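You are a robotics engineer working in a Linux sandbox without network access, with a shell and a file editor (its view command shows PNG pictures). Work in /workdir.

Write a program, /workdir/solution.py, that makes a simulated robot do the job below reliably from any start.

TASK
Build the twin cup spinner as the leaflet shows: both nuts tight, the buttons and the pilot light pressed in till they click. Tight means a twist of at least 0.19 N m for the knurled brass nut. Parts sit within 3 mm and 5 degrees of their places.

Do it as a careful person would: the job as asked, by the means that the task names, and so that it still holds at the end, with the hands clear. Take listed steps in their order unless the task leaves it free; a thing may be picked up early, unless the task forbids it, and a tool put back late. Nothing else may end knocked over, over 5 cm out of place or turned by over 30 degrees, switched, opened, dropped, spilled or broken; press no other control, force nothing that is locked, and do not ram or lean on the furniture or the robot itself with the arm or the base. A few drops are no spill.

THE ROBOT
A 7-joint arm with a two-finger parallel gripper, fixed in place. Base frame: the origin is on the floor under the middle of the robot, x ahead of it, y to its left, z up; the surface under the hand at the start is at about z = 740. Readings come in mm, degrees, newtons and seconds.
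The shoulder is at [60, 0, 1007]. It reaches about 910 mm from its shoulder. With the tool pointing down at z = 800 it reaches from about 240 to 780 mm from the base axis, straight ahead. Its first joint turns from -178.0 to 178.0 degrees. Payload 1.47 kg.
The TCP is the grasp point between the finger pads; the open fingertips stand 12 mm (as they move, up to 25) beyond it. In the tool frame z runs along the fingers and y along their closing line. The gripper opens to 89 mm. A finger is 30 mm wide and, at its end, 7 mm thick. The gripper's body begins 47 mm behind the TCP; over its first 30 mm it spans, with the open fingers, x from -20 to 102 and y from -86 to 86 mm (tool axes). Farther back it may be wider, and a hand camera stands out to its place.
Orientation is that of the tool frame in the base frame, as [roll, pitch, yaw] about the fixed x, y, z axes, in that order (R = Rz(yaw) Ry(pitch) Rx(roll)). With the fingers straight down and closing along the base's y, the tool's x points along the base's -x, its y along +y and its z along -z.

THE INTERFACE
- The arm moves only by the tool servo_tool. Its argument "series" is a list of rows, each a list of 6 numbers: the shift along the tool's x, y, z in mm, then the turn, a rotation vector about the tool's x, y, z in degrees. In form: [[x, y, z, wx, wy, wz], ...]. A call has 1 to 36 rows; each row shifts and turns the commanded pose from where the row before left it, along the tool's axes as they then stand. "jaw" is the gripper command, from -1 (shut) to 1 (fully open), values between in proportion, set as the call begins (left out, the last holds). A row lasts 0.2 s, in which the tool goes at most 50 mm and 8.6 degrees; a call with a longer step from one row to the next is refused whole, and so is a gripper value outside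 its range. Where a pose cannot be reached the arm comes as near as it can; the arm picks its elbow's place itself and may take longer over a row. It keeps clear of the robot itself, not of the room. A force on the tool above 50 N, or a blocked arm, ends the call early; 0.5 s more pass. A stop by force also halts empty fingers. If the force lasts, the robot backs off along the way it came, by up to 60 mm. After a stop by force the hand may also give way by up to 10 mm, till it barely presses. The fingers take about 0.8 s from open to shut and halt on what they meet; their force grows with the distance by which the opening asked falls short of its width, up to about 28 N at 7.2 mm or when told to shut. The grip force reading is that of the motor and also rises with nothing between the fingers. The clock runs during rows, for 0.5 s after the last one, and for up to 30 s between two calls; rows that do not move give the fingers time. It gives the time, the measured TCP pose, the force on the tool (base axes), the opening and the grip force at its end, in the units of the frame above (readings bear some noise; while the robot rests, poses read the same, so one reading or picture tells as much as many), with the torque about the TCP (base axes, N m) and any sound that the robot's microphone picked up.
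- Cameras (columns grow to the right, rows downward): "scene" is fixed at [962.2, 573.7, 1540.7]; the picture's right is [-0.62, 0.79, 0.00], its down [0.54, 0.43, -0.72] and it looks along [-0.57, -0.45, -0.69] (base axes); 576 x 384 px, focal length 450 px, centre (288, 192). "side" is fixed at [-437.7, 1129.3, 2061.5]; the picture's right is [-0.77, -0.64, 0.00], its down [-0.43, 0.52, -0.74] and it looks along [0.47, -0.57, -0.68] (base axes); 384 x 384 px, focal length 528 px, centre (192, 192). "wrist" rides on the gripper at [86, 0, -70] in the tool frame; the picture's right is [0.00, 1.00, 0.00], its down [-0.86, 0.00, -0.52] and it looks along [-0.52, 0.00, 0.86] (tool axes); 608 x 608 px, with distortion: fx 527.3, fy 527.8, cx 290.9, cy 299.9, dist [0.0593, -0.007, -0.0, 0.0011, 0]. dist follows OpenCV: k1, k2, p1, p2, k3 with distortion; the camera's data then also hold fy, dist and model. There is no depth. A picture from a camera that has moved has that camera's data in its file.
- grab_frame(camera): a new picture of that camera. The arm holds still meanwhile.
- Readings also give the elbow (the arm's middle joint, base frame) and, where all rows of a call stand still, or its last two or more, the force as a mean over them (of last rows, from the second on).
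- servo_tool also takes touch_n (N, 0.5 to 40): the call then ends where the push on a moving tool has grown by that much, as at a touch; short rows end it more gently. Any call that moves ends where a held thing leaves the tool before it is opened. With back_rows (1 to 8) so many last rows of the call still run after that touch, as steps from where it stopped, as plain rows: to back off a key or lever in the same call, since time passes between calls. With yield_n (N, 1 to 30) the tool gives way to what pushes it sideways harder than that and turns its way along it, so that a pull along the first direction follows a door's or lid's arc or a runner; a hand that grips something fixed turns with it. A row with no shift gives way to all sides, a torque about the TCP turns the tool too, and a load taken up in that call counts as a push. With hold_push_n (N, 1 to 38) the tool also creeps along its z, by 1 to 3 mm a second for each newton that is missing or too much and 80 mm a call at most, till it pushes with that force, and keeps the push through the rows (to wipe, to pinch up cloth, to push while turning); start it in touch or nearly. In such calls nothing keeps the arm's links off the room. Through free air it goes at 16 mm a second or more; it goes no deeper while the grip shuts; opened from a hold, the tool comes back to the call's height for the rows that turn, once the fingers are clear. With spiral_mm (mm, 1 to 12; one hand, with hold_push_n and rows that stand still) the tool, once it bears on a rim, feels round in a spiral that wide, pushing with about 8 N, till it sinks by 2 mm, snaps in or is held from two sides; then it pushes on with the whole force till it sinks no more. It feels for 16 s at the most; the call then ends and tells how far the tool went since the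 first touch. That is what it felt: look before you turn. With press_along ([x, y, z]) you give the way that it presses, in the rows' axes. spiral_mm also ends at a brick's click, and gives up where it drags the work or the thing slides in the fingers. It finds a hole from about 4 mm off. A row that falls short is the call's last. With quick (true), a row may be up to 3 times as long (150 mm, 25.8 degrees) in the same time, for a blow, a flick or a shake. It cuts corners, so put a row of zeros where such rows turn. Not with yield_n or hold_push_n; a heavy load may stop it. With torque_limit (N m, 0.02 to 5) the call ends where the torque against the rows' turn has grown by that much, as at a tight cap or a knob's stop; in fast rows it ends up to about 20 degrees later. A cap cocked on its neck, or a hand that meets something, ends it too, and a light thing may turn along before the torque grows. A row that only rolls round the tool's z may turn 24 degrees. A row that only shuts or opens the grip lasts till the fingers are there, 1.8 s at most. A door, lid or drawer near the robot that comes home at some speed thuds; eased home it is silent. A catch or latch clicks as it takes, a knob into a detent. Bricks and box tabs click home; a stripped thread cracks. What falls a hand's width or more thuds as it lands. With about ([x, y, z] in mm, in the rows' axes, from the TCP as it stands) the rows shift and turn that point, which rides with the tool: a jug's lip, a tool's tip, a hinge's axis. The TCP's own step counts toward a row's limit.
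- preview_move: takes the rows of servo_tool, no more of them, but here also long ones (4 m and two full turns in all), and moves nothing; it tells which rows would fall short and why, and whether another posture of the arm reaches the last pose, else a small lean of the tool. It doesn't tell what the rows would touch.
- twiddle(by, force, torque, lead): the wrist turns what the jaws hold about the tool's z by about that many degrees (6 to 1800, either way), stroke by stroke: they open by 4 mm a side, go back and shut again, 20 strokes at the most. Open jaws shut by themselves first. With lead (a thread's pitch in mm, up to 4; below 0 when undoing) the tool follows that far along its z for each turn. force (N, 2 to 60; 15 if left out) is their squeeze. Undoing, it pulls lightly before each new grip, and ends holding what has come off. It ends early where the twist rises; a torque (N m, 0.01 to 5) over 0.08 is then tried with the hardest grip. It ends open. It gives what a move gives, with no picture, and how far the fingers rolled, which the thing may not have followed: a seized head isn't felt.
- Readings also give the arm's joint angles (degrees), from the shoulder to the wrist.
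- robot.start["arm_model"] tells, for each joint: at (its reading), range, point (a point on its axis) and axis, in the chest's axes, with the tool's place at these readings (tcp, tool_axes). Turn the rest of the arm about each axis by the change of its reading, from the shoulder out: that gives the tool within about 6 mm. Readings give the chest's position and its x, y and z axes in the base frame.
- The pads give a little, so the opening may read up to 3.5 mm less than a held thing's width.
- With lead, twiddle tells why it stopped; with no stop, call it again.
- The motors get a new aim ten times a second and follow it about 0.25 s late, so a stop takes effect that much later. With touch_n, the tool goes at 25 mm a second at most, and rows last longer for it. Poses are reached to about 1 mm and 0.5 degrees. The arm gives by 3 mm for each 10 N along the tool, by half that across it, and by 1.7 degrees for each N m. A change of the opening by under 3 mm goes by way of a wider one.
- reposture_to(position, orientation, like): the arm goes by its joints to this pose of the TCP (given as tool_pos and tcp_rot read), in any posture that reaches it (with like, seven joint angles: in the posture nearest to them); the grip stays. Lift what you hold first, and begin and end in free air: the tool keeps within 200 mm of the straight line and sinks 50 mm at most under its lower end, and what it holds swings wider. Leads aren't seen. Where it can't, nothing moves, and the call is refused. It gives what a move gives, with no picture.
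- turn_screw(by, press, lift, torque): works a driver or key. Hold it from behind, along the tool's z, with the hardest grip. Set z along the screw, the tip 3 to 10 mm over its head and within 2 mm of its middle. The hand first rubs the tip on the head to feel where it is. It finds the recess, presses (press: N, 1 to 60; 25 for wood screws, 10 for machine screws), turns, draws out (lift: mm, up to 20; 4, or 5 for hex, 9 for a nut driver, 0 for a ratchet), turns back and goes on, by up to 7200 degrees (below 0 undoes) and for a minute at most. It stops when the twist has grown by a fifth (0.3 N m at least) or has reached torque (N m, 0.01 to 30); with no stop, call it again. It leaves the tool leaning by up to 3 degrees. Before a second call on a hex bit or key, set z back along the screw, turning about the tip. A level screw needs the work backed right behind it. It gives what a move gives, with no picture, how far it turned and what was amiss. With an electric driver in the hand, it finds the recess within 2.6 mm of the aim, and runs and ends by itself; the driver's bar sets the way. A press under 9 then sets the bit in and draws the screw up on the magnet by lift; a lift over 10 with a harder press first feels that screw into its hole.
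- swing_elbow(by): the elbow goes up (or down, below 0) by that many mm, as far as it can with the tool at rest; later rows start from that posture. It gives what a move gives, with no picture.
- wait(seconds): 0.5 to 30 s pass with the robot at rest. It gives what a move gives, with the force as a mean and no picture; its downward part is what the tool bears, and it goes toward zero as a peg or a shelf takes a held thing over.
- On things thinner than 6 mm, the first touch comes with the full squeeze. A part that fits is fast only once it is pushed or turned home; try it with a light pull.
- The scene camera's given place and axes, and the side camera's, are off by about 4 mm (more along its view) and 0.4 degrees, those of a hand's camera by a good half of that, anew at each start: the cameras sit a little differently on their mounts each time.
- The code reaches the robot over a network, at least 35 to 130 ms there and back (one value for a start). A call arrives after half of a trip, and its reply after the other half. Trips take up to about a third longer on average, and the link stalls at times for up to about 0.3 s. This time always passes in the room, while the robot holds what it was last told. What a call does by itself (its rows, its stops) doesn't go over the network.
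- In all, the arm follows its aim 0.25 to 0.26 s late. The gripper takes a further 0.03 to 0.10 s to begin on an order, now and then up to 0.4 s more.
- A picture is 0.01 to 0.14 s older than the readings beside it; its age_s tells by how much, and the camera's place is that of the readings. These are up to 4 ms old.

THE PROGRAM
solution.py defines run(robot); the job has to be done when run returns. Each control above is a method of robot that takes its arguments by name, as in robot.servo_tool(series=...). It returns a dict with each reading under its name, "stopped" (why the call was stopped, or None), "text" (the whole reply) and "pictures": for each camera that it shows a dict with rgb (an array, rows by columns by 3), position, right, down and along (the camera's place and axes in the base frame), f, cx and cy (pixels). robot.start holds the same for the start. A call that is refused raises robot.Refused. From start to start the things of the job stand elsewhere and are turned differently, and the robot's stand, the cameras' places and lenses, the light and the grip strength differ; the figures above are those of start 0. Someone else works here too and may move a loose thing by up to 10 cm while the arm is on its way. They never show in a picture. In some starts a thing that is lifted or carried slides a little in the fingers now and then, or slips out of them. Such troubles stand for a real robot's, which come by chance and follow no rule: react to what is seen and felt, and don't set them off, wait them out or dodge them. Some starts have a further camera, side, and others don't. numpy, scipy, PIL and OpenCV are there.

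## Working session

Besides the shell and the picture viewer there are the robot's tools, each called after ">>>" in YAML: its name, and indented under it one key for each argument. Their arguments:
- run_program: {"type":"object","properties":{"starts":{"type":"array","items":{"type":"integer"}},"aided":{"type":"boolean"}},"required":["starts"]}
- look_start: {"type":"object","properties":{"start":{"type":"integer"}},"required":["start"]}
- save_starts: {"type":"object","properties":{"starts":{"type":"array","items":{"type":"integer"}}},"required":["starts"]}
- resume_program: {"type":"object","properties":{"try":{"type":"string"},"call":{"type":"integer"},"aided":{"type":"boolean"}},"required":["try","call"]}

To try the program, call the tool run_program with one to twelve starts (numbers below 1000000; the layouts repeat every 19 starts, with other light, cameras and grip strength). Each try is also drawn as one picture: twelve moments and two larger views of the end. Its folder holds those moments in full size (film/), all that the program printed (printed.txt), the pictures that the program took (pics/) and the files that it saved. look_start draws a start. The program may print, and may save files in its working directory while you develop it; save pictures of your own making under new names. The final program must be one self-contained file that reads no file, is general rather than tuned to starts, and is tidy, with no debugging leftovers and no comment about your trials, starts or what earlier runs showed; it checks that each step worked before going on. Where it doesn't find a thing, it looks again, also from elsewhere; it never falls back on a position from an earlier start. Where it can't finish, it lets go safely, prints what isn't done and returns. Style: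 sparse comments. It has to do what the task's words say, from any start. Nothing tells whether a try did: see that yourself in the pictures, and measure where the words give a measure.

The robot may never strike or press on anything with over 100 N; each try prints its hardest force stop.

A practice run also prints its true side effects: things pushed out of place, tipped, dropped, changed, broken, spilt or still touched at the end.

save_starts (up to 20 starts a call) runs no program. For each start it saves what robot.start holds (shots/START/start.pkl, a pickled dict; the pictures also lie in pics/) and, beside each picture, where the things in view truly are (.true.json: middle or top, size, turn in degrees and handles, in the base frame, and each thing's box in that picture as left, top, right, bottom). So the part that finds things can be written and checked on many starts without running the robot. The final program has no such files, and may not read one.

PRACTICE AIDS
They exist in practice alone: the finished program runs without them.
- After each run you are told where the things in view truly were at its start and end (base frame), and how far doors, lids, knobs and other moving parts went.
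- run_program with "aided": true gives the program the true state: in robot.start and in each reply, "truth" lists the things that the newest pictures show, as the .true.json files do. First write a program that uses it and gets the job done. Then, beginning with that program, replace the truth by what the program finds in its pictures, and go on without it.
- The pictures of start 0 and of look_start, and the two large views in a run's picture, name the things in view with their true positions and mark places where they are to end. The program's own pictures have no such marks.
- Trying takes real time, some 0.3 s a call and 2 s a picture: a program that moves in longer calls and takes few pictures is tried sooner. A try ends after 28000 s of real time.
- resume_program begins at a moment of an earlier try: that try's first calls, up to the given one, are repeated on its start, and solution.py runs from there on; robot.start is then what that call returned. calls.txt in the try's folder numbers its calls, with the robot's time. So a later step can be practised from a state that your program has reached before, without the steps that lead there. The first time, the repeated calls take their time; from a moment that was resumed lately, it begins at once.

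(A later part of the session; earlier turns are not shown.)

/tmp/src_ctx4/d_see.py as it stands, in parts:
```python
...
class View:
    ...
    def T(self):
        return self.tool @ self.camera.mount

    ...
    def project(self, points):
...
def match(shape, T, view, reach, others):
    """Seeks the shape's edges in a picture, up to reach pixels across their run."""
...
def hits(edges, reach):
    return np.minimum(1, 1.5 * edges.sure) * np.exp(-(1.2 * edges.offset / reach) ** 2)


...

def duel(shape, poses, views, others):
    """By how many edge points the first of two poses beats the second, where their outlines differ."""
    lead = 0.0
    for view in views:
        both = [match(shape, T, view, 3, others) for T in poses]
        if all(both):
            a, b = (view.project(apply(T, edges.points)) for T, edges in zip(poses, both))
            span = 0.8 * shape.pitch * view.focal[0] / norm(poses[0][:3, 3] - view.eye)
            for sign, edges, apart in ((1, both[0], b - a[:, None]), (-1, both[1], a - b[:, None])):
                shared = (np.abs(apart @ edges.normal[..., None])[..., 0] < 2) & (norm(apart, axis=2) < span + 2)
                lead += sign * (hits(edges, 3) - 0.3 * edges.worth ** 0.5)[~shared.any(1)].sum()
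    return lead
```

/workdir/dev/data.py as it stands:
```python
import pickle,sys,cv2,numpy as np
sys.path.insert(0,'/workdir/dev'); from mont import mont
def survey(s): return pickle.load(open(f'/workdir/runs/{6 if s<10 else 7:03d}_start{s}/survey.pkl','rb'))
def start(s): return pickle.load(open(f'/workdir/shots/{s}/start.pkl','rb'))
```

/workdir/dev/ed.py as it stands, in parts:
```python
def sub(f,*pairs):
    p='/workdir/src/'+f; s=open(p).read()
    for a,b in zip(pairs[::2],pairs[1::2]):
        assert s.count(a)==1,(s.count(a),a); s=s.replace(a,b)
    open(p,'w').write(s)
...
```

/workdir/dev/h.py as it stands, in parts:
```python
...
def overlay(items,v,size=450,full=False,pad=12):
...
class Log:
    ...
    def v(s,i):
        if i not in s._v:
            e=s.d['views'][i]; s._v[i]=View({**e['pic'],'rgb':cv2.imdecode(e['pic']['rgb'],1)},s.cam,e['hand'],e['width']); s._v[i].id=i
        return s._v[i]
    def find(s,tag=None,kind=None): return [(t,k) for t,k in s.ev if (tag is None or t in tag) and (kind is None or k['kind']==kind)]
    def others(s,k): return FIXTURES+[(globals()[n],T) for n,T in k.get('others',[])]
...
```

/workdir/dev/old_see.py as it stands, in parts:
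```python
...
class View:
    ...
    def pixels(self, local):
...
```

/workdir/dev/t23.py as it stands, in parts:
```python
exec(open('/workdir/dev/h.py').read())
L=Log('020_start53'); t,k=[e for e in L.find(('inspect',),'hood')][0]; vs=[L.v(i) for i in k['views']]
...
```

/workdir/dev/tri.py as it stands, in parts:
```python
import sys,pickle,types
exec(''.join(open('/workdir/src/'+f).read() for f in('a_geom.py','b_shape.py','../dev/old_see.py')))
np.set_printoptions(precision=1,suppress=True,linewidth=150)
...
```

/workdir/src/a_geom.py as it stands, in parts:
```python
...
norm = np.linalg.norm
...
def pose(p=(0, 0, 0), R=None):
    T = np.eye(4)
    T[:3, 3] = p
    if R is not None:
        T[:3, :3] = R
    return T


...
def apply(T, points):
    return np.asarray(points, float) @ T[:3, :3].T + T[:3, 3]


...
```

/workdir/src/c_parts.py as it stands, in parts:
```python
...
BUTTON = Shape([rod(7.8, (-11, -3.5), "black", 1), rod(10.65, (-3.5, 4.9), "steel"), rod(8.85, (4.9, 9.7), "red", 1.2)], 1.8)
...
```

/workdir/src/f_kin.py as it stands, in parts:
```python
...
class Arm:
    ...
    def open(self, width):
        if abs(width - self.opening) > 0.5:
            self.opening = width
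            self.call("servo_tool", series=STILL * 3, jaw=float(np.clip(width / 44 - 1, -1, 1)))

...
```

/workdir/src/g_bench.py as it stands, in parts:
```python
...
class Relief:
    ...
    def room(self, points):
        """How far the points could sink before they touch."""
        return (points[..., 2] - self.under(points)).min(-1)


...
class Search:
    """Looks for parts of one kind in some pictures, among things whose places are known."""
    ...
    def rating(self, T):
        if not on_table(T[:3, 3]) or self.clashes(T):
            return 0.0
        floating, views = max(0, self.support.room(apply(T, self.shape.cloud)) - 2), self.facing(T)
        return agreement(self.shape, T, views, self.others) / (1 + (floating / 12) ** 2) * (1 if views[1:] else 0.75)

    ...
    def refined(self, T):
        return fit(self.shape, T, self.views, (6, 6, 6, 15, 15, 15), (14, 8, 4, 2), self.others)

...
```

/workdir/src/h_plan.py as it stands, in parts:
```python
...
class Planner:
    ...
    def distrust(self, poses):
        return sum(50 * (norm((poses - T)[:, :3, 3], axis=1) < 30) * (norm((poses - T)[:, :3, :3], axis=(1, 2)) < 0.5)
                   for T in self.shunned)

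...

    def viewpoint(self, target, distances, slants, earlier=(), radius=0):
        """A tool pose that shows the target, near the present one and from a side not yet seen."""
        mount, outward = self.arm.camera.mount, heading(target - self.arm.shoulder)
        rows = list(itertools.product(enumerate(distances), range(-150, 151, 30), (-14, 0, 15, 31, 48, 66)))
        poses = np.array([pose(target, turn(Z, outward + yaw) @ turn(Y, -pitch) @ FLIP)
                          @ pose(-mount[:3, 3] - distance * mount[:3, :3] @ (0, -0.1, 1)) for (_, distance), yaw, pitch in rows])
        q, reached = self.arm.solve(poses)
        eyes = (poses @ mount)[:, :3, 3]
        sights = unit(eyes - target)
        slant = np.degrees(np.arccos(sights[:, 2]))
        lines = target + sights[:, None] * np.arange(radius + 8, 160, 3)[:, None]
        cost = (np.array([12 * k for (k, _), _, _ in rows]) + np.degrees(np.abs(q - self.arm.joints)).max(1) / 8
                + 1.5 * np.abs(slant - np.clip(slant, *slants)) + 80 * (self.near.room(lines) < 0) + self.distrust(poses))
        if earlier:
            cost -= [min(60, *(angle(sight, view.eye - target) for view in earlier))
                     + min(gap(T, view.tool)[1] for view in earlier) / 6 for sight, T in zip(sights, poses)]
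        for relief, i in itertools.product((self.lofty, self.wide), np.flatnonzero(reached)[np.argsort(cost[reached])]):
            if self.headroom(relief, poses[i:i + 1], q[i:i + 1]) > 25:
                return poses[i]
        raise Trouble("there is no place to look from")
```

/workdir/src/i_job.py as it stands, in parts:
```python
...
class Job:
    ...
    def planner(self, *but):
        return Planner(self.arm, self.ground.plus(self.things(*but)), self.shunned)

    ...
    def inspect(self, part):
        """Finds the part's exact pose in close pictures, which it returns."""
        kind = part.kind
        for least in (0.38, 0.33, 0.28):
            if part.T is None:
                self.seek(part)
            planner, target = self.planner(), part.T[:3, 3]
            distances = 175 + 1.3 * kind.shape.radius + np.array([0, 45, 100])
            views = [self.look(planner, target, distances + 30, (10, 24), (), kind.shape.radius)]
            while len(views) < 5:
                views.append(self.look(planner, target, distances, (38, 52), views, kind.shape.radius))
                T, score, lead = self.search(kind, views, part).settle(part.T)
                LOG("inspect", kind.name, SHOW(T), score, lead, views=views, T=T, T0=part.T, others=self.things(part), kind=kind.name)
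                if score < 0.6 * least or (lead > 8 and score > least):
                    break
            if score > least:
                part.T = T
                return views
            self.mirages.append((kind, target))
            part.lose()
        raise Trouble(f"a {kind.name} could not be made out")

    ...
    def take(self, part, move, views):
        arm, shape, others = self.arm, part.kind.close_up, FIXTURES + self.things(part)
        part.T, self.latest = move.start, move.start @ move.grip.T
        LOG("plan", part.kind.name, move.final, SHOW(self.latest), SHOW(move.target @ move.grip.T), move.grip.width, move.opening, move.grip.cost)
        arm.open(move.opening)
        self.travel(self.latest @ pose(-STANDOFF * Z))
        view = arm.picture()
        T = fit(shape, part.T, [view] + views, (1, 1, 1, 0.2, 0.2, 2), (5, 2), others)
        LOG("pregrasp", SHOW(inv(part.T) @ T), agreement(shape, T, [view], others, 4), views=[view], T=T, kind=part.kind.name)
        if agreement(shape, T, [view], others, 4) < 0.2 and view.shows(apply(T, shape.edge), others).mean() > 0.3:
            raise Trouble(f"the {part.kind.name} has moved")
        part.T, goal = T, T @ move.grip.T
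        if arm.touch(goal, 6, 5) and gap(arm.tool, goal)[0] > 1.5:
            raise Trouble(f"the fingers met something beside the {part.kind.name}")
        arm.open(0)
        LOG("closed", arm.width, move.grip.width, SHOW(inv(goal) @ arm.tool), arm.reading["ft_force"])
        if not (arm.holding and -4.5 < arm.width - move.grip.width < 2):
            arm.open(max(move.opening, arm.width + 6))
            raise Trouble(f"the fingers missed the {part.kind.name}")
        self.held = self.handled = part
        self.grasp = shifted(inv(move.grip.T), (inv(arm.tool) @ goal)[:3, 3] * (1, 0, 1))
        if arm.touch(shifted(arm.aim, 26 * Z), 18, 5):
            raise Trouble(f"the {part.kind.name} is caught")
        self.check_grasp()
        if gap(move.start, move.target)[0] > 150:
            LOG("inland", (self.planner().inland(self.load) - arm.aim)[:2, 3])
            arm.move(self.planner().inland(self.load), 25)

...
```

View /workdir/pics/a.png

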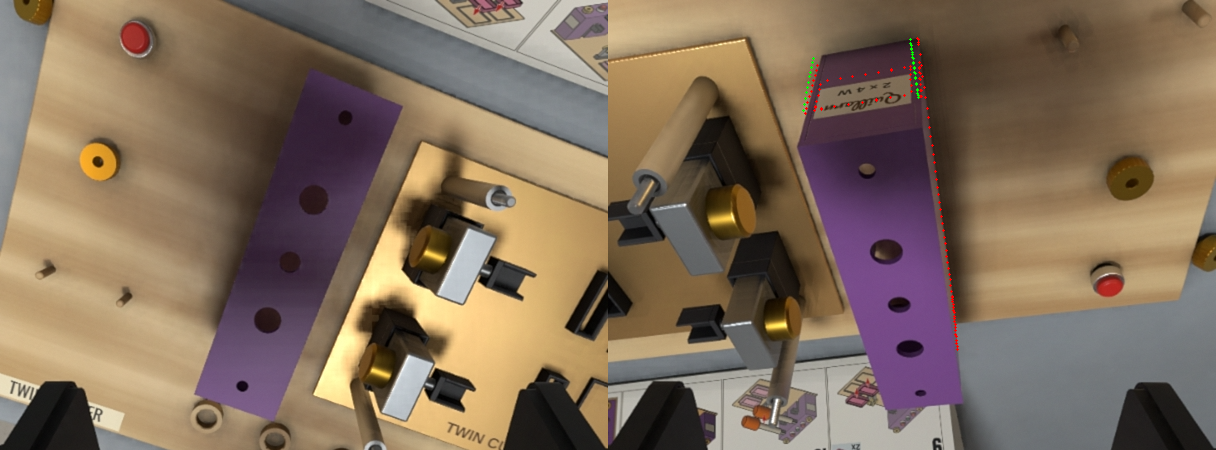

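```bash
cd /workdir && cat > dev/t24.py <<'EOF'
# duel: old vs new on logged inspections
import sys
exec(open('/workdir/dev/h.py').read())
def duel2(shape, poses, views, others):
    lead = 0.0
    for view in views:
        both = [match(shape, T, view, 3, others) for T in poses]
        if all(both):
            a, b = (view.project(apply(T, edges.points)) for T, edges in zip(poses, both))
            span = 0.8 * shape.pitch * view.focal[0] / norm(poses[0][:3, 3] - view.eye)
            for sign, edges, own, apart in ((1, both[0], a, b - a[:, None]), (-1, both[1], b, a - b[:, None])):
                shared = (np.abs(apart @ edges.normal[..., None])[..., 0] < 2) & (norm(apart, axis=2) < span + 2)
                near = own - own[:, None]
                crowd = ((np.abs(near @ edges.normal[..., None])[..., 0] < 2) & (norm(near, axis=2) < span / 2)).sum(1)
                lead += sign * ((hits(edges, 3) - 0.3 * edges.worth ** 0.5) / crowd)[~shared.any(1)].sum()
    return lead
K={k.name:k for k in (hood,motor,nut,pan,post,foam_arm)}; R=collections.defaultdict(list)
for run in sorted(glob.glob('runs/020_*'))[int(sys.argv[1])::2]:
    L=Log(run[5:])
    for t,k in L.find(('inspect',)):
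        if k['kind'] not in K: continue
        kind=K[k['kind']]; vs=[L.v(i) for i in k['views']]; S=Search(kind,vs,L.others(k)); T=k['T']
        if S.rating(T)<.45: continue
        rv=[x for x in (S.refined(T@pose(R=r)) for r in kind.lookalikes) if kind.apart(x,T)[1]>12 and S.rating(x)>.6*S.rating(T)]
        if rv: R[kind.name].append((round(min(duel(kind.shape,(T,x),vs,S.others) for x in rv)),round(min(duel2(kind.shape,(T,x),vs,S.others) for x in rv))))
for n,r in R.items(): print(n,' '.join('%d/%d'%x for x in r))
EOF
export OMP_NUM_THREADS=1 OPENBLAS_NUM_THREADS=1; (python3 dev/t24.py 0 > /tmp/a.txt 2>&1 & python3 dev/t24.py 1 > /tmp/b.txt 2>&1; wait); cat /tmp/a.txt /tmp/b.txt
```

```text
motor 18/17 34/34 16/15 13/13 9/7 35/31 23/20 15/14 33/29 23/21 19/17 21/20 3/3 8/7 9/8 8/8 9/9 30/30 3/3 9/9 17/15 30/26 33/31 30/28
hood 7/5 34/26 36/23 30/20 22/19 -29/-12 41/32 136/85 25/25
nut 12/6 14/7 12/6 14/7 11/6 17/8 12/8 16/9 16/12 19/16 18/11 16/8
roller post 11/10 23/22 17/17 20/21 14/13 13/14
drip pan 71/71 76/76 74/74 72/73 75/75 80/80
foam arm 8/8 17/17 6/6 11/11 7/7 15/14 7/7 1/1 4/4 7/7
motor 20/18 15/14 37/34 23/20 27/25 17/15 39/35 34/28 29/27 33/32 31/29 13/9 30/29 22/20 32/31
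hood 27/27 25/25 21/18 41/29 87/62 103/63 117/94 59/35 -3/-1
nut 16/9 10/8 15/7 10/8 19/10 3/3 17/16 22/14 13/6 15/7 12/6 15/7 15/8 16/9 19/9
roller post 15/14 10/9 21/19 14/14 14/13 28/27 14/13 20/21 13/13 28/28
drip pan 84/84 72/72 71/71 87/87 75/75 79/79 79/79 79/79 75/75 77/77
foam arm 8/7 9/7 9/7 13/13
```

```bash
cd /workdir && python3 - <<'EOF'
exec(open('dev/ed.py').read())
sub('d_see.py',
'''            for sign, edges, apart in ((1, both[0], b - a[:, None]), (-1, both[1], a - b[:, None])):
                shared = (np.abs(apart @ edges.normal[..., None])[..., 0] < 2) & (norm(apart, axis=2) < span + 2)
                lead += sign * (hits(edges, 3) - 0.3 * edges.worth ** 0.5)[~shared.any(1)].sum()
''','''            for sign, edges, own, other in ((1, both[0], a, b), (-1, both[1], b, a)):
                evidence = (hits(edges, 3) - 0.3 * edges.worth ** 0.5) / in_line(own, edges.normal, own, span / 2)
                lead += sign * evidence[in_line(own, edges.normal, other, span + 2) == 0].sum()
''',
'''def duel(shape''','''def in_line(pixels, normals, others, span):
    """How many other pixels lie along the edge through each pixel, within a span."""
    apart = others - pixels[:, None]
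    return ((np.abs(apart @ normals[..., None])[..., 0] < 2) & (norm(apart, axis=2) < span)).sum(1)


def duel(shape''')
sub('h_plan.py',
'''    def viewpoint(self, target, distances, slants, earlier=(), radius=0):
        """A tool pose that shows the target, near the present one and from a side not yet seen."""
''','''    def viewpoint(self, target, distances, slants, earlier=(), radius=0, broadside=(0, 0, 0)):
        """A tool pose that shows the target, near the present one and from a side not yet seen."""
''',
'''                + 1.5 * np.abs(slant - np.clip(slant, *slants)) + 80 * (self.near.room(lines) < 0) + self.distrust(poses))
''','''                + 1.5 * np.abs(slant - np.clip(slant, *slants)) - 70 * np.minimum(np.abs(sights @ broadside), 0.5)
                + 80 * (self.near.room(lines) < 0) + self.distrust(poses))
''')
sub('i_job.py',
'''            planner, target = self.planner(), part.T[:3, 3]
''','''            planner, target, broadside = self.planner(), part.T[:3, 3], part.T[:3, 0] * (kind is hood)
''',
'(38, 52), views, kind.shape.radius))','(38, 52), views, kind.shape.radius, broadside))',
'(lead > 8 and score > least)','(lead > (25 if kind is hood else 6.5) and score > least)')
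EOF
python3 - <<'EOF'
exec(open('/workdir/dev/h.py').read())
L=Log('020_start54'); t,k=L.find(('pregrasp',),'button')[0]
cv2.imwrite('/workdir/pics/a.png',np.hstack([overlay([(BUTTON,k['T'])],L.v(i),full=True,size=400) for i in (107,108)]))
EOF
sed -n '590,596p' runs/020_start54/calls.txt; python3 dev/lg.py 020_start54 '.' 260 | grep -v PRINT | awk -F'[][|]' '$2>=616 && $2<=650' | cut -c1-150; python3 dev/lg.py 020_start52 '.' 200 | grep -B3 -A6 'TROUBLE' | grep -v PRINT;  python3 dev/lg.py 020_start56 '.' 200 | grep -B3 -A6 'TROUBLE' | grep -v PRINT
```

```text
590 1261.9 s servo_tool
591 1263.0 s wait
592 1263.1 s grab_frame
593 1266.7 s servo_tool
594 1268.3 s wait
595 1271.6 s servo_tool
596 1273.0 s servo_tool
[616|2109s] inspect button [-61.1 185 10.5 -0 -0 -91.4] 0.78 99.00 [113, 114] 
[616|2114s] plan button True [-61 190 32.6 -180 0 88.6] [43.6 124.7 129.7 180 0 15 ] 21 39.00 5.00 
[621|2120s] pregrasp [0 0.2 0.2 -0 -0 0 ] 0.87 [115] 
[623|2124s] closed 21.90 21 [-0.3 -0.7 -0.1 0.1 0.1 0 ] [0.4, 0.9, -0.1] 
[626|2129s] inhand [-0 -1 -0.] [-0.21 0.05 -0.28] 0.59 21.90 [116] 
[631|2138s] inhand [-0 -0.6 -0 ] [-0.2 0.02 0.12] 0.64 21.90 [117] 
[633|2145s] lower [0.05 0.04 0.72] [-0.3, 0.7, 0.8] True 
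[650|2160s] !! servo_tool width: 0.2 | heard: snap | stopped in row 23: the force on the tool changed by as much as was asked; the commanded pose now 
[650|2160s] press 16 [0.43 0.25 0.31] width: 0.2 | heard: snap | stopped in row 23: the force on the tool changed by as much as was asked; the command
[163|625s] inspect motor [-169.8 485.2 13.9 0 -0 119.9] 0.70 32.72 [39, 40] 
[163|625s] plan motor True [-169.3 484.4 47 -180 15 119.9] [-42 107 95 180 15 -90.] 46 64.00 16.00 
[167|632s] pregrasp [0 -0 -0 0 -0 0.] 0.02 [41] 
[167|632s] TROUBLE the motor has moved 
[184|657s] board [-0.2 0 0 -0 -0 0 ] 0.81 0.80 
[184|657s] ==== place 1 motor robot time 302.90 [41.4, 20.5, 0.4, 90.7, -0.3, 53.7, 0.2] 
[190|667s] inspect motor [-169.5 483.3 15.7 180 0 116.4] 0.00 -1.21 [46, 47] 
[202|687s] spot motor [((0.64), [-97.0, 476.0, 14.0])] 
[208|701s] inspect motor [-97.4 475.8 13.4 0 -0 121.6] 0.66 29.01 [52, 53] 
[208|702s] plan motor True [-106.5 456.1 56.5 -180 0 31.6] [-24 118 105.1 -180 0 -180 ] 20 38.00 70 
[451|1933s] inspect button [-137.9 147.9 11.2 0 0 -78.5] 0.74 99.00 [77, 78] 
[451|1938s] plan button False [-141.5 152 32.6 180 15 131.5] [-0.2 297.8 32.4 180 15 30 ] 21 39.00 0.00 
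[457|1949s] pregrasp [-0 0 -0 0 -0 -0.] 0.01 [79] 
[457|1949s] TROUBLE the button has moved 
[473|1969s] board [0.2 0 0 -0 -0 0 ] 0.74 0.72 
[473|1969s] ==== place 8 button robot time 1080.30 [-40.2, -42.7, -1.2, 166.4, 60.3, 47.3, -100.4] 
[482|1980s] inspect button [-138.2 148.4 7.5 -0.4 -8.3 -48.4] 0.00 99.00 [84, 85] 
[495|1994s] spot button [((0.78), [-117.0, 192.0, 11.0])] 
[501|2001s] inspect button [-117.3 191.3 11.1 -0 -0 9.9] 0.77 99.00 [90, 91] 
[501|2005s] plan button True [-117.3 191.3 33.2 180 0 99.9] [38.5 124.1 129.7 180 0 15 ] 21 39.00 0.00 
```

View /workdir/pics/a.png

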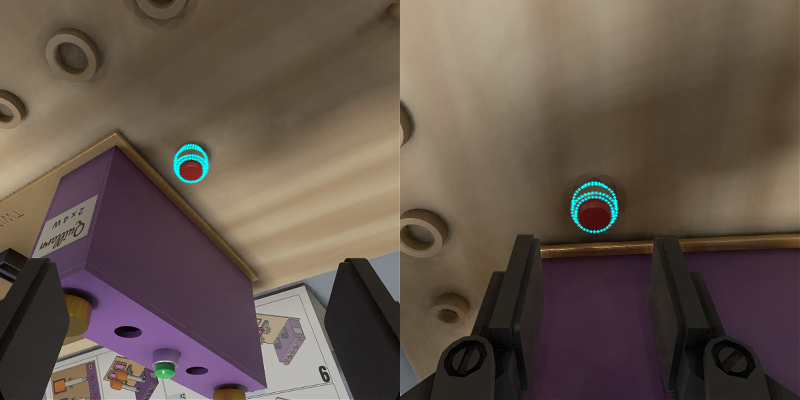

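```bash
cd /workdir && ls && wc -l src/*.py && cat build.py && export OMP_NUM_THREADS=1 OPENBLAS_NUM_THREADS=1 && timeout 500 python3 dev/t5.py 15 2>&1 | tail -30
```

```text
build.py
dev
layout.py
pics
runs
shots
solution.py
src
start0
    89 src/a_geom.py
   156 src/b_shape.py
    77 src/c_parts.py
   243 src/d_see.py
   170 src/e_kinds.py
   240 src/f_kin.py
   249 src/g_bench.py
   243 src/h_plan.py
   521 src/i_job.py
  1988 total
"""build.py final | dev [stop=N] [skip=a,b] [resume=RUN:i]"""
import sys,glob,re,pickle,ast
src=''.join(open(f).read() for f in sorted(glob.glob('/workdir/src/*.py')))
o=dict(a.split('=') for a in sys.argv[2:])
if sys.argv[1]=='final':
    lines=src.split('\n')
    for n in ast.walk(ast.parse(src)):
        if isinstance(n,ast.Expr) and isinstance(n.value,ast.Call) and getattr(n.value.func,'id','')=='LOG':
            for i in range(n.lineno-1,n.end_lineno): lines[i]=None
    src='\n'.join(l for l in lines if l is not None)
else:
    R=None
    if 'resume' in o:
        r,i=o['resume'].split(':'); d=pickle.load(open(glob.glob(f'/workdir/runs/{r}/log.pkl')[0],'rb')); R=d['snap'][int(i)]; R['arm_model']=d['start']['arm_model']; print('resume call',R['call'])
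    src+=f"\n\nSTOP_AT={o.get('stop',99)}\nSKIP=[{o.get('skip','')}]\nRESUME={R!r}\n"+open('/workdir/dev/hook.py').read()
    if 'extra' in o: src+=open(o['extra']).read()
compile(src,'s','exec'); open('/workdir/solution.py','w').write(src); print(len(src.split('\n')),'lines')
15
motor [100.07  45.45]; spacer tube [9.96 9.96]; hood [30.01 30.01]; nut [72.09  2.22]; pilot light [ 95.27 101.57]; button [88.38 32.95]; roller post [70.04 34.97]; roller [13.8  0. ]; drip pan [94.17  0.  ]; foam arm [74.96 74.37]; 24
```

```bash
cd /workdir && cat src/i_job.py
```

```text
# ---------------------------------------------------------------- the job

TWISTS = (0.28, 0.28, 0.28, 0.27, 0.25, 0.22)  # in N m, for the rounds on a nut; a weak grip slips before the higher ones
FIXTURES = [(PLATE, np.eye(4)), (FURNITURE, np.eye(4))]
SURVEY = [(-140, 0), (-140, -210), (-140, -420), (70, -420), (-40, -310), (70, -200),
          (70, 210), (150, 350), (70, 450), (-40, 520), (-140, 420), (-40, 320), (-140, 210)]
OUTSKIRTS = [(-140, 600), (170, 560), (230, 250), (120, 60), (0, -60), (220, -420), (-40, -540)]


class Part:
    """T is None while the part is lost; near is where it was last."""

    def __init__(self, kind):
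        self.kind, self.T, self.near = kind, None, None

    @property
    def precarious(self):
        """Whether it lies aslant at the table's edge, from where it may creep off."""
        return (self.T is not None and gap(self.kind.levelled(self.T), self.T)[1] > 15
                and not on_table(apply(self.T, self.kind.shape.cloud), 5).all())

    def lose(self):
        self.T, self.near = None, self.T[:3, 3]


class Job:
    def __init__(self, robot):
        self.arm, self.places = Arm(robot), leaflet()
        self.parts = [Part(place.kind) for place in self.places]
        self.ground = Relief().plus(FIXTURES + [(RACKS, np.eye(4))])
        self.held = self.grasp = self.handled = None
        self.mirages, self.shunned, self.latest = [], [], np.eye(4)

    @property
    def loose(self):
        built = [place.part for place in self.places]
        return [part for part in self.parts if part not in built and part is not self.held]

    @property
    def undone(self):
        return [place for place in self.places if place.part is None]

    @property
    def load(self):
        return [apply(self.grasp, self.held.kind.shape.cloud[::2])] if self.held else []

    def things(self, *but):
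        return [(part.kind.shape, part.T) for part in self.parts
                if part.T is not None and part not in but and part is not self.held]

    def planner(self, *but):
        return Planner(self.arm, self.ground.plus(self.things(*but)), self.shunned)

    def overhead(self):
        """A planner that also keeps clear of parts not yet found; a fallen one may stand on end."""
        fallen = [1.6 * part.kind.shape.radius for part in self.parts if part.T is None and part.near is not None]
        return Planner(self.arm, Relief(np.maximum(self.ground.plus(self.things()).z, 110)), self.shunned, max(fallen, default=0))

    def travel(self, goal, planner=None):
        first, legs = (planner or self.planner()).way(goal, self.load)
        self.arm.move(first, 35)
        for leg in legs:
            try:
                self.arm.reposture(leg[-1])
            except Refusal:
                LOG("refused", self.arm.reading["joint angles"], np.degrees(self.arm.solve(leg[-1:])[0][0]).round(),
                    self.arm.robot.r.preview_move(series=as_rows([self.arm.aim, *leg]))["text"], _ST.update(n=_ST["n"] + 1))
                if not self.arm.can_follow(leg):
                    raise
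                self.arm.follow(leg, 25)
        self.arm.move(goal, 30)

    def look(self, planner, target, *wishes):
        self.latest = planner.viewpoint(np.array(target, float), *wishes)
        self.travel(self.latest, planner)
        self.arm.open(88)
        return self.arm.picture()

    # -------------------------------------------------------- finding things

    def find_plate(self):
        arm, camera = self.arm, self.arm.camera
        plate = Kind("plate", PLATE, SAME, [Z], [])
        arm.move(shifted(arm.aim, max(0, 1130 - arm.aim[2, 3]) * Z), 30)
        first = heading(arm.measured[:3, 3])
        for side in (0, -30, 30, -60, 60, -15, 15, -45, 45, -90, 90):
            camera.work = pose(R=turn(Z, first + side)) @ pose((560, 0, 740 - TABLE))
            try:
                arm.reposture(pose((-38, 0, 370), turn(Y, -31) @ FLIP))
            except Trouble:
                continue
            view = arm.picture()
            fits = [fit(PLATE, T, [view], (9, 9, 9, 0.01, 0.01, 4), (10, 6, 3))
                    for T in Search(plate, [view], []).by_top(view, Z)]
            for T in best([(agreement(PLATE, T, [view]), T) for T in fits], 1):
                LOG("plate", side, agreement(PLATE, T, [view]), view.shows(apply(T, PLATE.edge)).mean())
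                if agreement(PLATE, T, [view]) > 0.35 and view.shows(apply(T, PLATE.edge)).mean() > 0.6:
                    camera.work = camera.work @ T
                    return view
        raise Trouble("the plate was not found")

    def calibrate(self, views, overhead):
        """Finds the work frame and the camera's mount from the plate, seen from all sides."""
        camera = self.arm.camera
        for y, distance in ((0, 400), (90, 300), (-40, 300), (90, 300), (-40, 300), (90, 300), (0, 340)):
            views.append(self.look(overhead, (0, y, 20), (distance, distance + 50), (25, 45), views))
        camera.work = camera.work @ fit(PLATE, np.eye(4), views, (8, 8, 8, 0.01, 0.01, 2), (16, 10, 5, 3), mount_slack=(4, 0.6))
        board = np.array([(x, y, 0.0) for x in range(-190, -115, 5) for y in range(-400, 400, 5)])
        logs = np.log(4 + np.vstack([view.colours(view.project(board))[view.shows(board)] for view in views]))
        wood = np.exp(np.median(logs - logs[:, 1:2], 0) + np.median(logs[:, 1])) - 4
        camera.gain = (WOOD / wood).astype(np.float32)

    def survey(self):
        camera, overhead = self.arm.camera, self.overhead()
        views = [self.find_plate()]
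        self.calibrate(views, overhead)
        views += [self.look(overhead, (x, y, 0), (400, 360), (0, 7)) for x, y in SURVEY]
        self.spot(views, 0.3)
        camera.work = camera.work @ fit(PLATE, np.eye(4), views, (2, 2, 2, 0.01, 0.01, 1), (3, 2, 2),
                                        self.things(), mount_slack=(2, 0.3))
        if any(part.T is None for part in self.parts):
            self.spot(views + self.sweep(), 0.22)

    def sweep(self):
        overhead = self.overhead()
        return [self.look(overhead, (x, y, 0), (340, 380), (10, 22)) for x, y in SURVEY + OUTSKIRTS]

    def search(self, kind, views, *but):
        return Search(kind, views, FIXTURES + self.things(*but))

    def spot(self, views, least):
        """Seeks the loose parts that are lost, or that these pictures no longer show where they were."""
        for part in self.loose:
            if part.T is not None:
                search = self.search(part.kind, views, part)
                if search.exposed(part.T) and search.rating(search.refined(part.T)) < 0.2:
                    part.lose()
        for kind in (hood, foam_arm, pan, button, pilot, post, tube, motor, roller, nut):
            lost = [part for part in self.loose if part.kind is kind and part.T is None]
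            found = self.search(kind, views).run(len(lost)) if lost else []
            LOG("spot", kind.name, [(round(score, 2), T[:3, 3].round().tolist()) for score, T in found], skip=not lost)
            found = [(score * 0.7 ** sum(other is kind and norm(at - T[:3, 3]) < 15 for other, at in self.mirages), T)
                     for score, T in found]
            for part, T in zip(lost, best([row for row in found if row[0] > least], len(lost))):
                part.T = T

    def seek(self, part):
        """Looks again for a lost part, first around where it was and then everywhere."""
        overhead, views = self.overhead(), []
        if part.near is not None:
            for slants in ((0, 7), (18, 26), (18, 26), (18, 26)):
                views.append(self.look(overhead, part.near * (1, 1, 0), (380, 340), slants, views))
            self.spot(views, 0.36)
        if part.T is None:
            self.spot(views + self.sweep(), 0.18)
        if part.T is None:
            raise Trouble(f"a {part.kind.name} was not found")

    def inspect(self, part):
        """Finds the part's exact pose in close pictures, which it returns."""
        kind = part.kind
        for least in (0.38, 0.33, 0.28):
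            if part.T is None:
                self.seek(part)
            planner, target, broadside = self.planner(), part.T[:3, 3], part.T[:3, 0] * (kind is hood)
            distances = 175 + 1.3 * kind.shape.radius + np.array([0, 45, 100])
            views = [self.look(planner, target, distances + 30, (10, 24), (), kind.shape.radius)]
            while len(views) < 5:
                views.append(self.look(planner, target, distances, (38, 52), views, kind.shape.radius, broadside))
                T, score, lead = self.search(kind, views, part).settle(part.T)
                LOG("inspect", kind.name, SHOW(T), score, lead, views=views, T=T, T0=part.T, others=self.things(part), kind=kind.name)
                if score < 0.6 * least or (lead > (25 if kind is hood else 6.5) and score > least):
                    break
            if score > least:
                part.T = T
                return views
            self.mirages.append((kind, target))
            part.lose()
        raise Trouble(f"a {kind.name} could not be made out")

    def check_seat(self, part, place, views):
        shape, others = part.kind.close_up, FIXTURES + self.things(part)
        T = fit(shape, place.goal, views, (2, 2, 1, 1.5, 1.5, 3), (8, 4, 2), others)
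        LOG("placed", part.kind.name, (T - place.T)[:3, 3], part.kind.apart(T, place.T), agreement(shape, T, views, others, 3),
            views=views, T=T, others=self.things(part), kind=part.kind.name)
        if agreement(shape, T, views, others, 3) < 0.4 or not place.holds(T):
            raise Trouble(f"the {part.kind.name} does not show in its place")
        part.T = T

    def look_over(self, target):
        """Pictures of the build from all sides; the work frame follows the plate if its board has slid."""
        camera, overhead, others, views = self.arm.camera, self.overhead(), self.things(), []
        for slants in ((40, 52), (40, 52), (40, 52), (10, 24)):
            views.append(self.look(overhead, target, (300, 350), slants, views))
        T = fit(PLATE, np.eye(4), views, (6, 6, 0.01, 0.01, 0.01, 2), (16, 10, 5, 3, 2), others)
        LOG("board", SHOW(T), agreement(PLATE, T, views, others), agreement(PLATE, np.eye(4), views, others))
        if agreement(PLATE, T, views, others) > 1.12 * agreement(PLATE, np.eye(4), views, others):
            camera.work = camera.work @ T
        return views

    def audit(self):
        """Looks over the parts that only lie in their places, and marks those that have left them as undone."""
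        views = self.look_over((0, -30, 35))
        for place in [place for place in self.places if place.part and place.kind in (post, roller, pan, foam_arm)]:
            search = self.search(place.kind, views, place.part)
            T = fit(place.kind.shape, place.goal, views, (2, 2, 1, 1.5, 1.5, 3), (8, 4, 2), search.others)
            score = agreement(place.kind.shape, T, views, search.others, 3)
            LOG("audit", place.kind.name, (T - place.T)[:3, 3], place.kind.apart(T, place.T), score, search.exposed(place.T),
                views=views, T=T, others=self.things(place.part), kind=place.kind.name)
            if search.exposed(place.T) and (score < 0.15 or score > 0.4 and not place.holds(T)):
                place.part = None

    # -------------------------------------------------------- handling

    def take(self, part, move, views):
        arm, shape, others = self.arm, part.kind.close_up, FIXTURES + self.things(part)
        part.T, self.latest = move.start, move.start @ move.grip.T
        LOG("plan", part.kind.name, move.final, SHOW(self.latest), SHOW(move.target @ move.grip.T), move.grip.width, move.opening, move.grip.cost)
        arm.open(move.opening)
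        self.travel(self.latest @ pose(-STANDOFF * Z))
        view = arm.picture()
        T = fit(shape, part.T, [view] + views, (1, 1, 1, 0.2, 0.2, 2), (5, 2), others)
        LOG("pregrasp", SHOW(inv(part.T) @ T), agreement(shape, T, [view], others, 4), views=[view], T=T, kind=part.kind.name)
        if agreement(shape, T, [view], others, 4) < 0.2 and view.shows(apply(T, shape.edge), others).mean() > 0.3:
            raise Trouble(f"the {part.kind.name} has moved")
        part.T, goal = T, T @ move.grip.T
        if arm.touch(goal, 6, 5) and gap(arm.tool, goal)[0] > 1.5:
            raise Trouble(f"the fingers met something beside the {part.kind.name}")
        arm.open(0)
        LOG("closed", arm.width, move.grip.width, SHOW(inv(goal) @ arm.tool), arm.reading["ft_force"])
        if not (arm.holding and -4.5 < arm.width - move.grip.width < 2):
            arm.open(max(move.opening, arm.width + 6))
            raise Trouble(f"the fingers missed the {part.kind.name}")
        self.held = self.handled = part
        self.grasp = shifted(inv(move.grip.T), (inv(arm.tool) @ goal)[:3, 3] * (1, 0, 1))
        if arm.touch(shifted(arm.aim, 26 * Z), 18, 5):
            raise Trouble(f"the {part.kind.name} is caught")
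        self.check_grasp()
        if gap(move.start, move.target)[0] > 150:
            LOG("inland", (self.planner().inland(self.load) - arm.aim)[:2, 3])
            arm.move(self.planner().inland(self.load), 25)

    def check_grasp(self):
        view, kind = self.arm.picture(), self.held.kind
        grasp, score = in_fingers(kind, self.grasp, view)
        LOG("inhand", SHOW(grasp @ inv(self.grasp))[3:], (grasp - self.grasp)[:3, 3], score, self.arm.width,
            views=[view], T=view.tool @ grasp, T0=view.tool @ self.grasp, kind=kind.name)
        if not self.arm.holding or score < 0.2:
            raise Trouble(f"the {kind.name} is not in the fingers as it was")
        self.grasp = grasp

    def bring(self, target, entry):
        """Carries the part to just over its target; returns the tool pose that sets it there."""
        arm, kind = self.arm, self.held.kind
        self.latest = target @ inv(self.grasp)
        self.travel(shifted(self.latest, (entry + 18) * Z))
        self.check_grasp()
        tool = target @ inv(self.grasp)
        if arm.touch(shifted(tool, (entry + 3) * Z), 6, 4):
            raise Trouble(f"the {kind.name} met something on its way")
        foot = np.r_[target[:2, 3], apply(target, kind.shape.cloud)[:, 2].min()]
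        arm.home_in(shifted(tool, (entry + 3) * Z), apply(inv(tool), foot))
        return tool

    def lower(self, tool):
        """Lowers the part till it bears on something."""
        arm, near = self.arm, shifted(tool, 22 * Z)
        if arm.height_over(tool) > 35:
            if arm.touch(near, 5, 2.5):
                return
            arm.home_in(near, np.zeros(3))
        arm.touch(shifted(tool, -5 * Z), 6)
        LOG("lower", (arm.tool - tool)[:3, 3], arm.reading["ft_force"], arm.reading["stopped"] is not None)

    def ease_in(self, tool, seat, spiral):
        """Lowers the part, leans on it where it catches and feels round if it stays caught; tells whether it had to."""
        arm, groped = self.arm, False
        for _ in range(3):
            self.lower(tool)
            caught = max(seat, arm.height_over(tool) - 2.5)
            if arm.height_over(tool) > caught:
                arm.bear_down()
                LOG("leant", (arm.tool - tool)[:3, 3], TEXT(arm.reading))
            if arm.height_over(tool) > caught:
                groped = True
                arm.bear_down(spiral_mm=spiral)
                LOG("spiral", (arm.tool - tool)[:3, 3], TEXT(arm.reading))
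            if not seat < arm.height_over(tool) < caught:
                break
        return groped

    def let_go(self):
        arm, part = self.arm, self.held
        opening = self.planner().jaws(arm.tool, arm.width, -1.5)[1] or arm.width + 6
        part.T, self.held = arm.tool @ self.grasp, None
        arm.open(opening)
        arm.move(arm.aim @ pose(-STANDOFF * Z), 10)

    def set_down(self, target):
        self.lower(self.bring(target, 2))
        self.let_go()

    def insert(self, target, place):
        """Sets the part into its place and returns pictures of it there."""
        arm, kind, groped = self.arm, place.kind, False
        seat = PROUD.get(kind, 0) + 2.2
        for spiral in (2, 3, 4):
            tool = self.bring(target, place.entry)
            groped |= self.ease_in(tool, seat, spiral)
            *aside, height = (arm.tool - tool)[:3, 3]
            if norm(aside) < 4 and seat - 5.2 < height <= seat:
                self.let_go()
                return [arm.picture()] + (self.look_over((0, 50, 50)) if groped else [])
            arm.touch(shifted(arm.aim, (tool[2, 3] + place.entry + 10 - arm.aim[2, 3]) * Z), 18, 4)
        raise Trouble(f"the {kind.name} did not go in")

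    def push(self, part, stroke):
        arm = self.arm
        self.latest = stroke[0]
        arm.open(0)
        self.travel(shifted(stroke[0], STANDOFF * Z))
        if arm.touch(stroke[0], 6, 5) or arm.touch(stroke[1], 12, 5):
            raise Trouble(f"the {part.kind.name} could not be pushed")
        arm.move(between(*stroke, 1 - 8 / gap(*stroke)[0]), 5)
        arm.move(shifted(arm.aim, STANDOFF * Z), 10)

    def over(self, place, height, opening, edge=0):
        """Brings the hand over a fastener, leaning only if it is far; returns the pose with the fingertips at this height."""
        arm, point = self.arm, np.r_[place.goal[:2, 3], height]
        outward = pose(point, turn(Z, heading(point - arm.shoulder)))
        tool = outward @ pose(fingertip(opening) * Z, FLIP)
        if not arm.solve([shifted(tool, 40 * Z)])[1][0]:
            tool = outward @ pose(R=turn(Y, -15) @ FLIP) @ pose((edge, 0, -fingertip(opening)))
        arm.open(opening)
        self.travel(shifted(tool, 35 * Z))
        arm.move(shifted(tool, 17 * Z))
        arm.home_in(shifted(tool, 17 * Z), apply(inv(tool), point))
        return tool

    def twiddle(self, twist):
        stopped = self.arm.feel("twiddle", by=1800, torque=twist, lead=1)
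        LOG("twiddle", self.arm.tool[:3, 3], self.arm.reading["joint angles"][2], TEXT(self.arm.reading))
        return "torque asked for" in (stopped or "")

    def wind(self, twist):
        """Turns a nut by strokes about the vertical, which a leaning hand can also make, till two in a row stall."""
        arm, middle, stalls = self.arm, self.arm.aim, 0
        for _ in range(12):
            back = np.linspace(heading((arm.aim @ inv(middle))[:3, 0]), 48, 9)
            arm.open(34)
            arm.follow([pose(middle[:3, 3], turn(Z, a) @ middle[:3, :3]) for a in back], 28)
            arm.open(0)
            stalls = stalls + 1 if arm.twist(96, twist) else 0
            LOG("wind", _, arm.tool[:3, 3], TEXT(arm.reading))
            if stalls == 2:
                return True
        return False

    def tighten(self, part, place):
        """Runs a nut down in rounds, with the hand set anew for each, till the twist is reached."""
        arm, seat, height = self.arm, place.T[2, 3], part.T[2, 3]
        for k, twist in enumerate(TWISTS):
            self.latest = tool = self.over(place, max(seat, height - 2 - 2.5 * k), 36, 6.5)
            arm.touch(tool, 6, 3)
            arm.open(0)
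            LOG("nut", (arm.tool - tool)[:3, 3], arm.width, arm.reading["ft_force"])
            if abs(arm.width - 24) > 3:
                raise Trouble("the fingers missed the nut")
            tight = self.twiddle(twist) if tool[2, 2] < -0.99 and k < 3 else self.wind(twist)
            part.T = place.T
            arm.open(38)
            arm.move(shifted(arm.aim, 35 * Z), 10)
            if tight:
                self.check_seat(part, place, self.look_over((0, 50, 50)))
                if part.T[2, 3] < seat + 0.8:
                    return
        raise Trouble("the nut did not come tight")

    def press(self, part, place):
        """Presses on the cap with shut fingers till it clicks."""
        arm = self.arm
        tool = self.over(place, place.T[2, 3] + 10, 0, 14)
        for force in (16, 24, 34):
            if "snap" not in arm.heard:
                arm.move(shifted(tool, 10 * Z), 5)
                arm.touch(shifted(tool, -14 * Z), force)
                LOG("press", force, (arm.tool - tool)[:3, 3], TEXT(arm.reading))
        arm.move(shifted(tool, 40 * Z), 10)
        if "snap" not in arm.heard:
            raise Trouble(f"the {part.kind.name} did not click")
        part.T = place.goal

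    # -------------------------------------------------------- the steps

    def neighbours(self, part, place):
        return best([(other.kind.shape.radius - min(gap(other.T, part.T)[0], gap(other.T, place.T)[0]), other)
                     for other in self.loose if other is not part and other.T is not None], 4)

    def clear_away(self, part):
        views = self.inspect(part)
        move = self.planner(part).transfer(part.kind, part.T)
        if move is None:
            return self.shove(part, None)
        self.take(part, move, views)
        self.set_down(move.target)

    def shove(self, part, place):
        """Pushes a part that cannot be taken to where it can."""
        planner = self.planner(part)
        shoves = planner.shoves(part.kind, part.T)
        if not shoves:
            raise Trouble(f"there is no way to take the {part.kind.name}")
        ends = ((np.linalg.matrix_power(moved @ inv(part.T), times) @ part.T, (stroke, moved))
                for times in (1, 2, 3) for stroke, moved in shoves)
        helpful = (shove for T, shove in ends if planner.vacant(part.kind, T) and planner.transfer(part.kind, T, place))
        stroke, moved = next(helpful, shoves[0])
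        LOG("shove", SHOW(stroke[0]), SHOW(stroke[1]), SHOW(moved))
        self.push(part, stroke)
        part.T = moved

    def fetch(self, part, place, views):
        """Makes one move toward having the part in its place; returns pictures if that was the last move."""
        kind, neighbours = part.kind, self.neighbours(part, place)
        for other in neighbours:
            if Relief().plus([(other.kind.shape, other.T)]).grown(2).room(apply(place.goal, kind.shape.cloud)) < 0:
                return self.clear_away(other)
        move = self.planner(part).transfer(kind, part.T, place)
        if move is None:
            for others in [[other] for other in neighbours] + [neighbours[:2], neighbours]:
                if others and self.planner(part, *others).transfer(kind, part.T, place):
                    return self.clear_away(others[0])
            return self.shove(part, place)
        self.take(part, move, views)
        return self.insert(move.target, place) if move.final else self.set_down(move.target)

    def build(self, place):
        part = min((part for part in self.loose if part.kind is place.kind),
                   key=lambda part: 1e4 if part.T is None else gap(part.T, place.T)[0])
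        if place.tries == 1:
            self.arm.heard = ""
        views = self.inspect(part)
        if not place.holds(part.T):
            views = self.fetch(part, place, views)
            if not views:
                return
            if place.kind not in PROUD:
                self.check_seat(part, place, views)
        if place.kind is nut:
            self.tighten(part, place)
        elif place.kind in PROUD and "snap" not in self.arm.heard:
            self.press(part, place)
        place.part = part

    def free_hand(self):
        """Puts back what the fingers still hold and draws them away."""
        arm, part = self.arm, self.held
        arm.call("wait", seconds=1)
        if part and arm.holding:
            with contextlib.suppress(Trouble):
                self.travel(shifted(part.T @ inv(self.grasp), 30 * Z))
        if part and arm.holding:
            with contextlib.suppress(Trouble):
                arm.touch(shifted(arm.aim, (TABLE - arm.aim[2, 3]) * Z), 5, 2)
            return self.let_go()
        if part:
            part.T, self.held = arm.tool @ self.grasp, None
            part.lose()
        if arm.holding and not arm.opening:
            arm.open(arm.width + 10)
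        if arm.tool[2, 3] < 170:
            arm.touch(arm.aim @ pose(-STANDOFF * Z), 15, 5)

    def recover(self):
        """Frees the hand, finds the part that it had and looks over the build."""
        part, self.handled = self.handled, None
        with contextlib.suppress(Trouble):
            self.free_hand()
        if part in self.loose:
            with contextlib.suppress(Trouble):
                self.inspect(part)
        with contextlib.suppress(Trouble):
            self.audit()

    @contextlib.contextmanager
    def attempt(self):
        try:
            yield
        except Trouble as trouble:
            print(f"Trying again: {trouble}")
            LOG("TROUBLE", trouble)
            self.shunned.append(self.latest)
            self.recover()

    def work(self):
        self.survey()
        for part in self.parts * 3:
            if part.precarious:
                with self.attempt():
                    self.clear_away(part)
        while self.undone:
            place = self.undone[0]
            place.tries += 1
            if place.tries > 16:
                raise Trouble(f"the {place.kind.name} could not be built in")
            with self.attempt():
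                self.build(place)
                if not self.undone:
                    self.audit()


def run(robot):
    job = Job(robot)
    try:
        job.work()
    except Trouble as trouble:
        print(f"Giving up: {trouble}")
        job.recover()
    if job.undone:
        print("Not done:", ", ".join(place.kind.name for place in job.undone))
    else:
        print("The spinner is built.")
```

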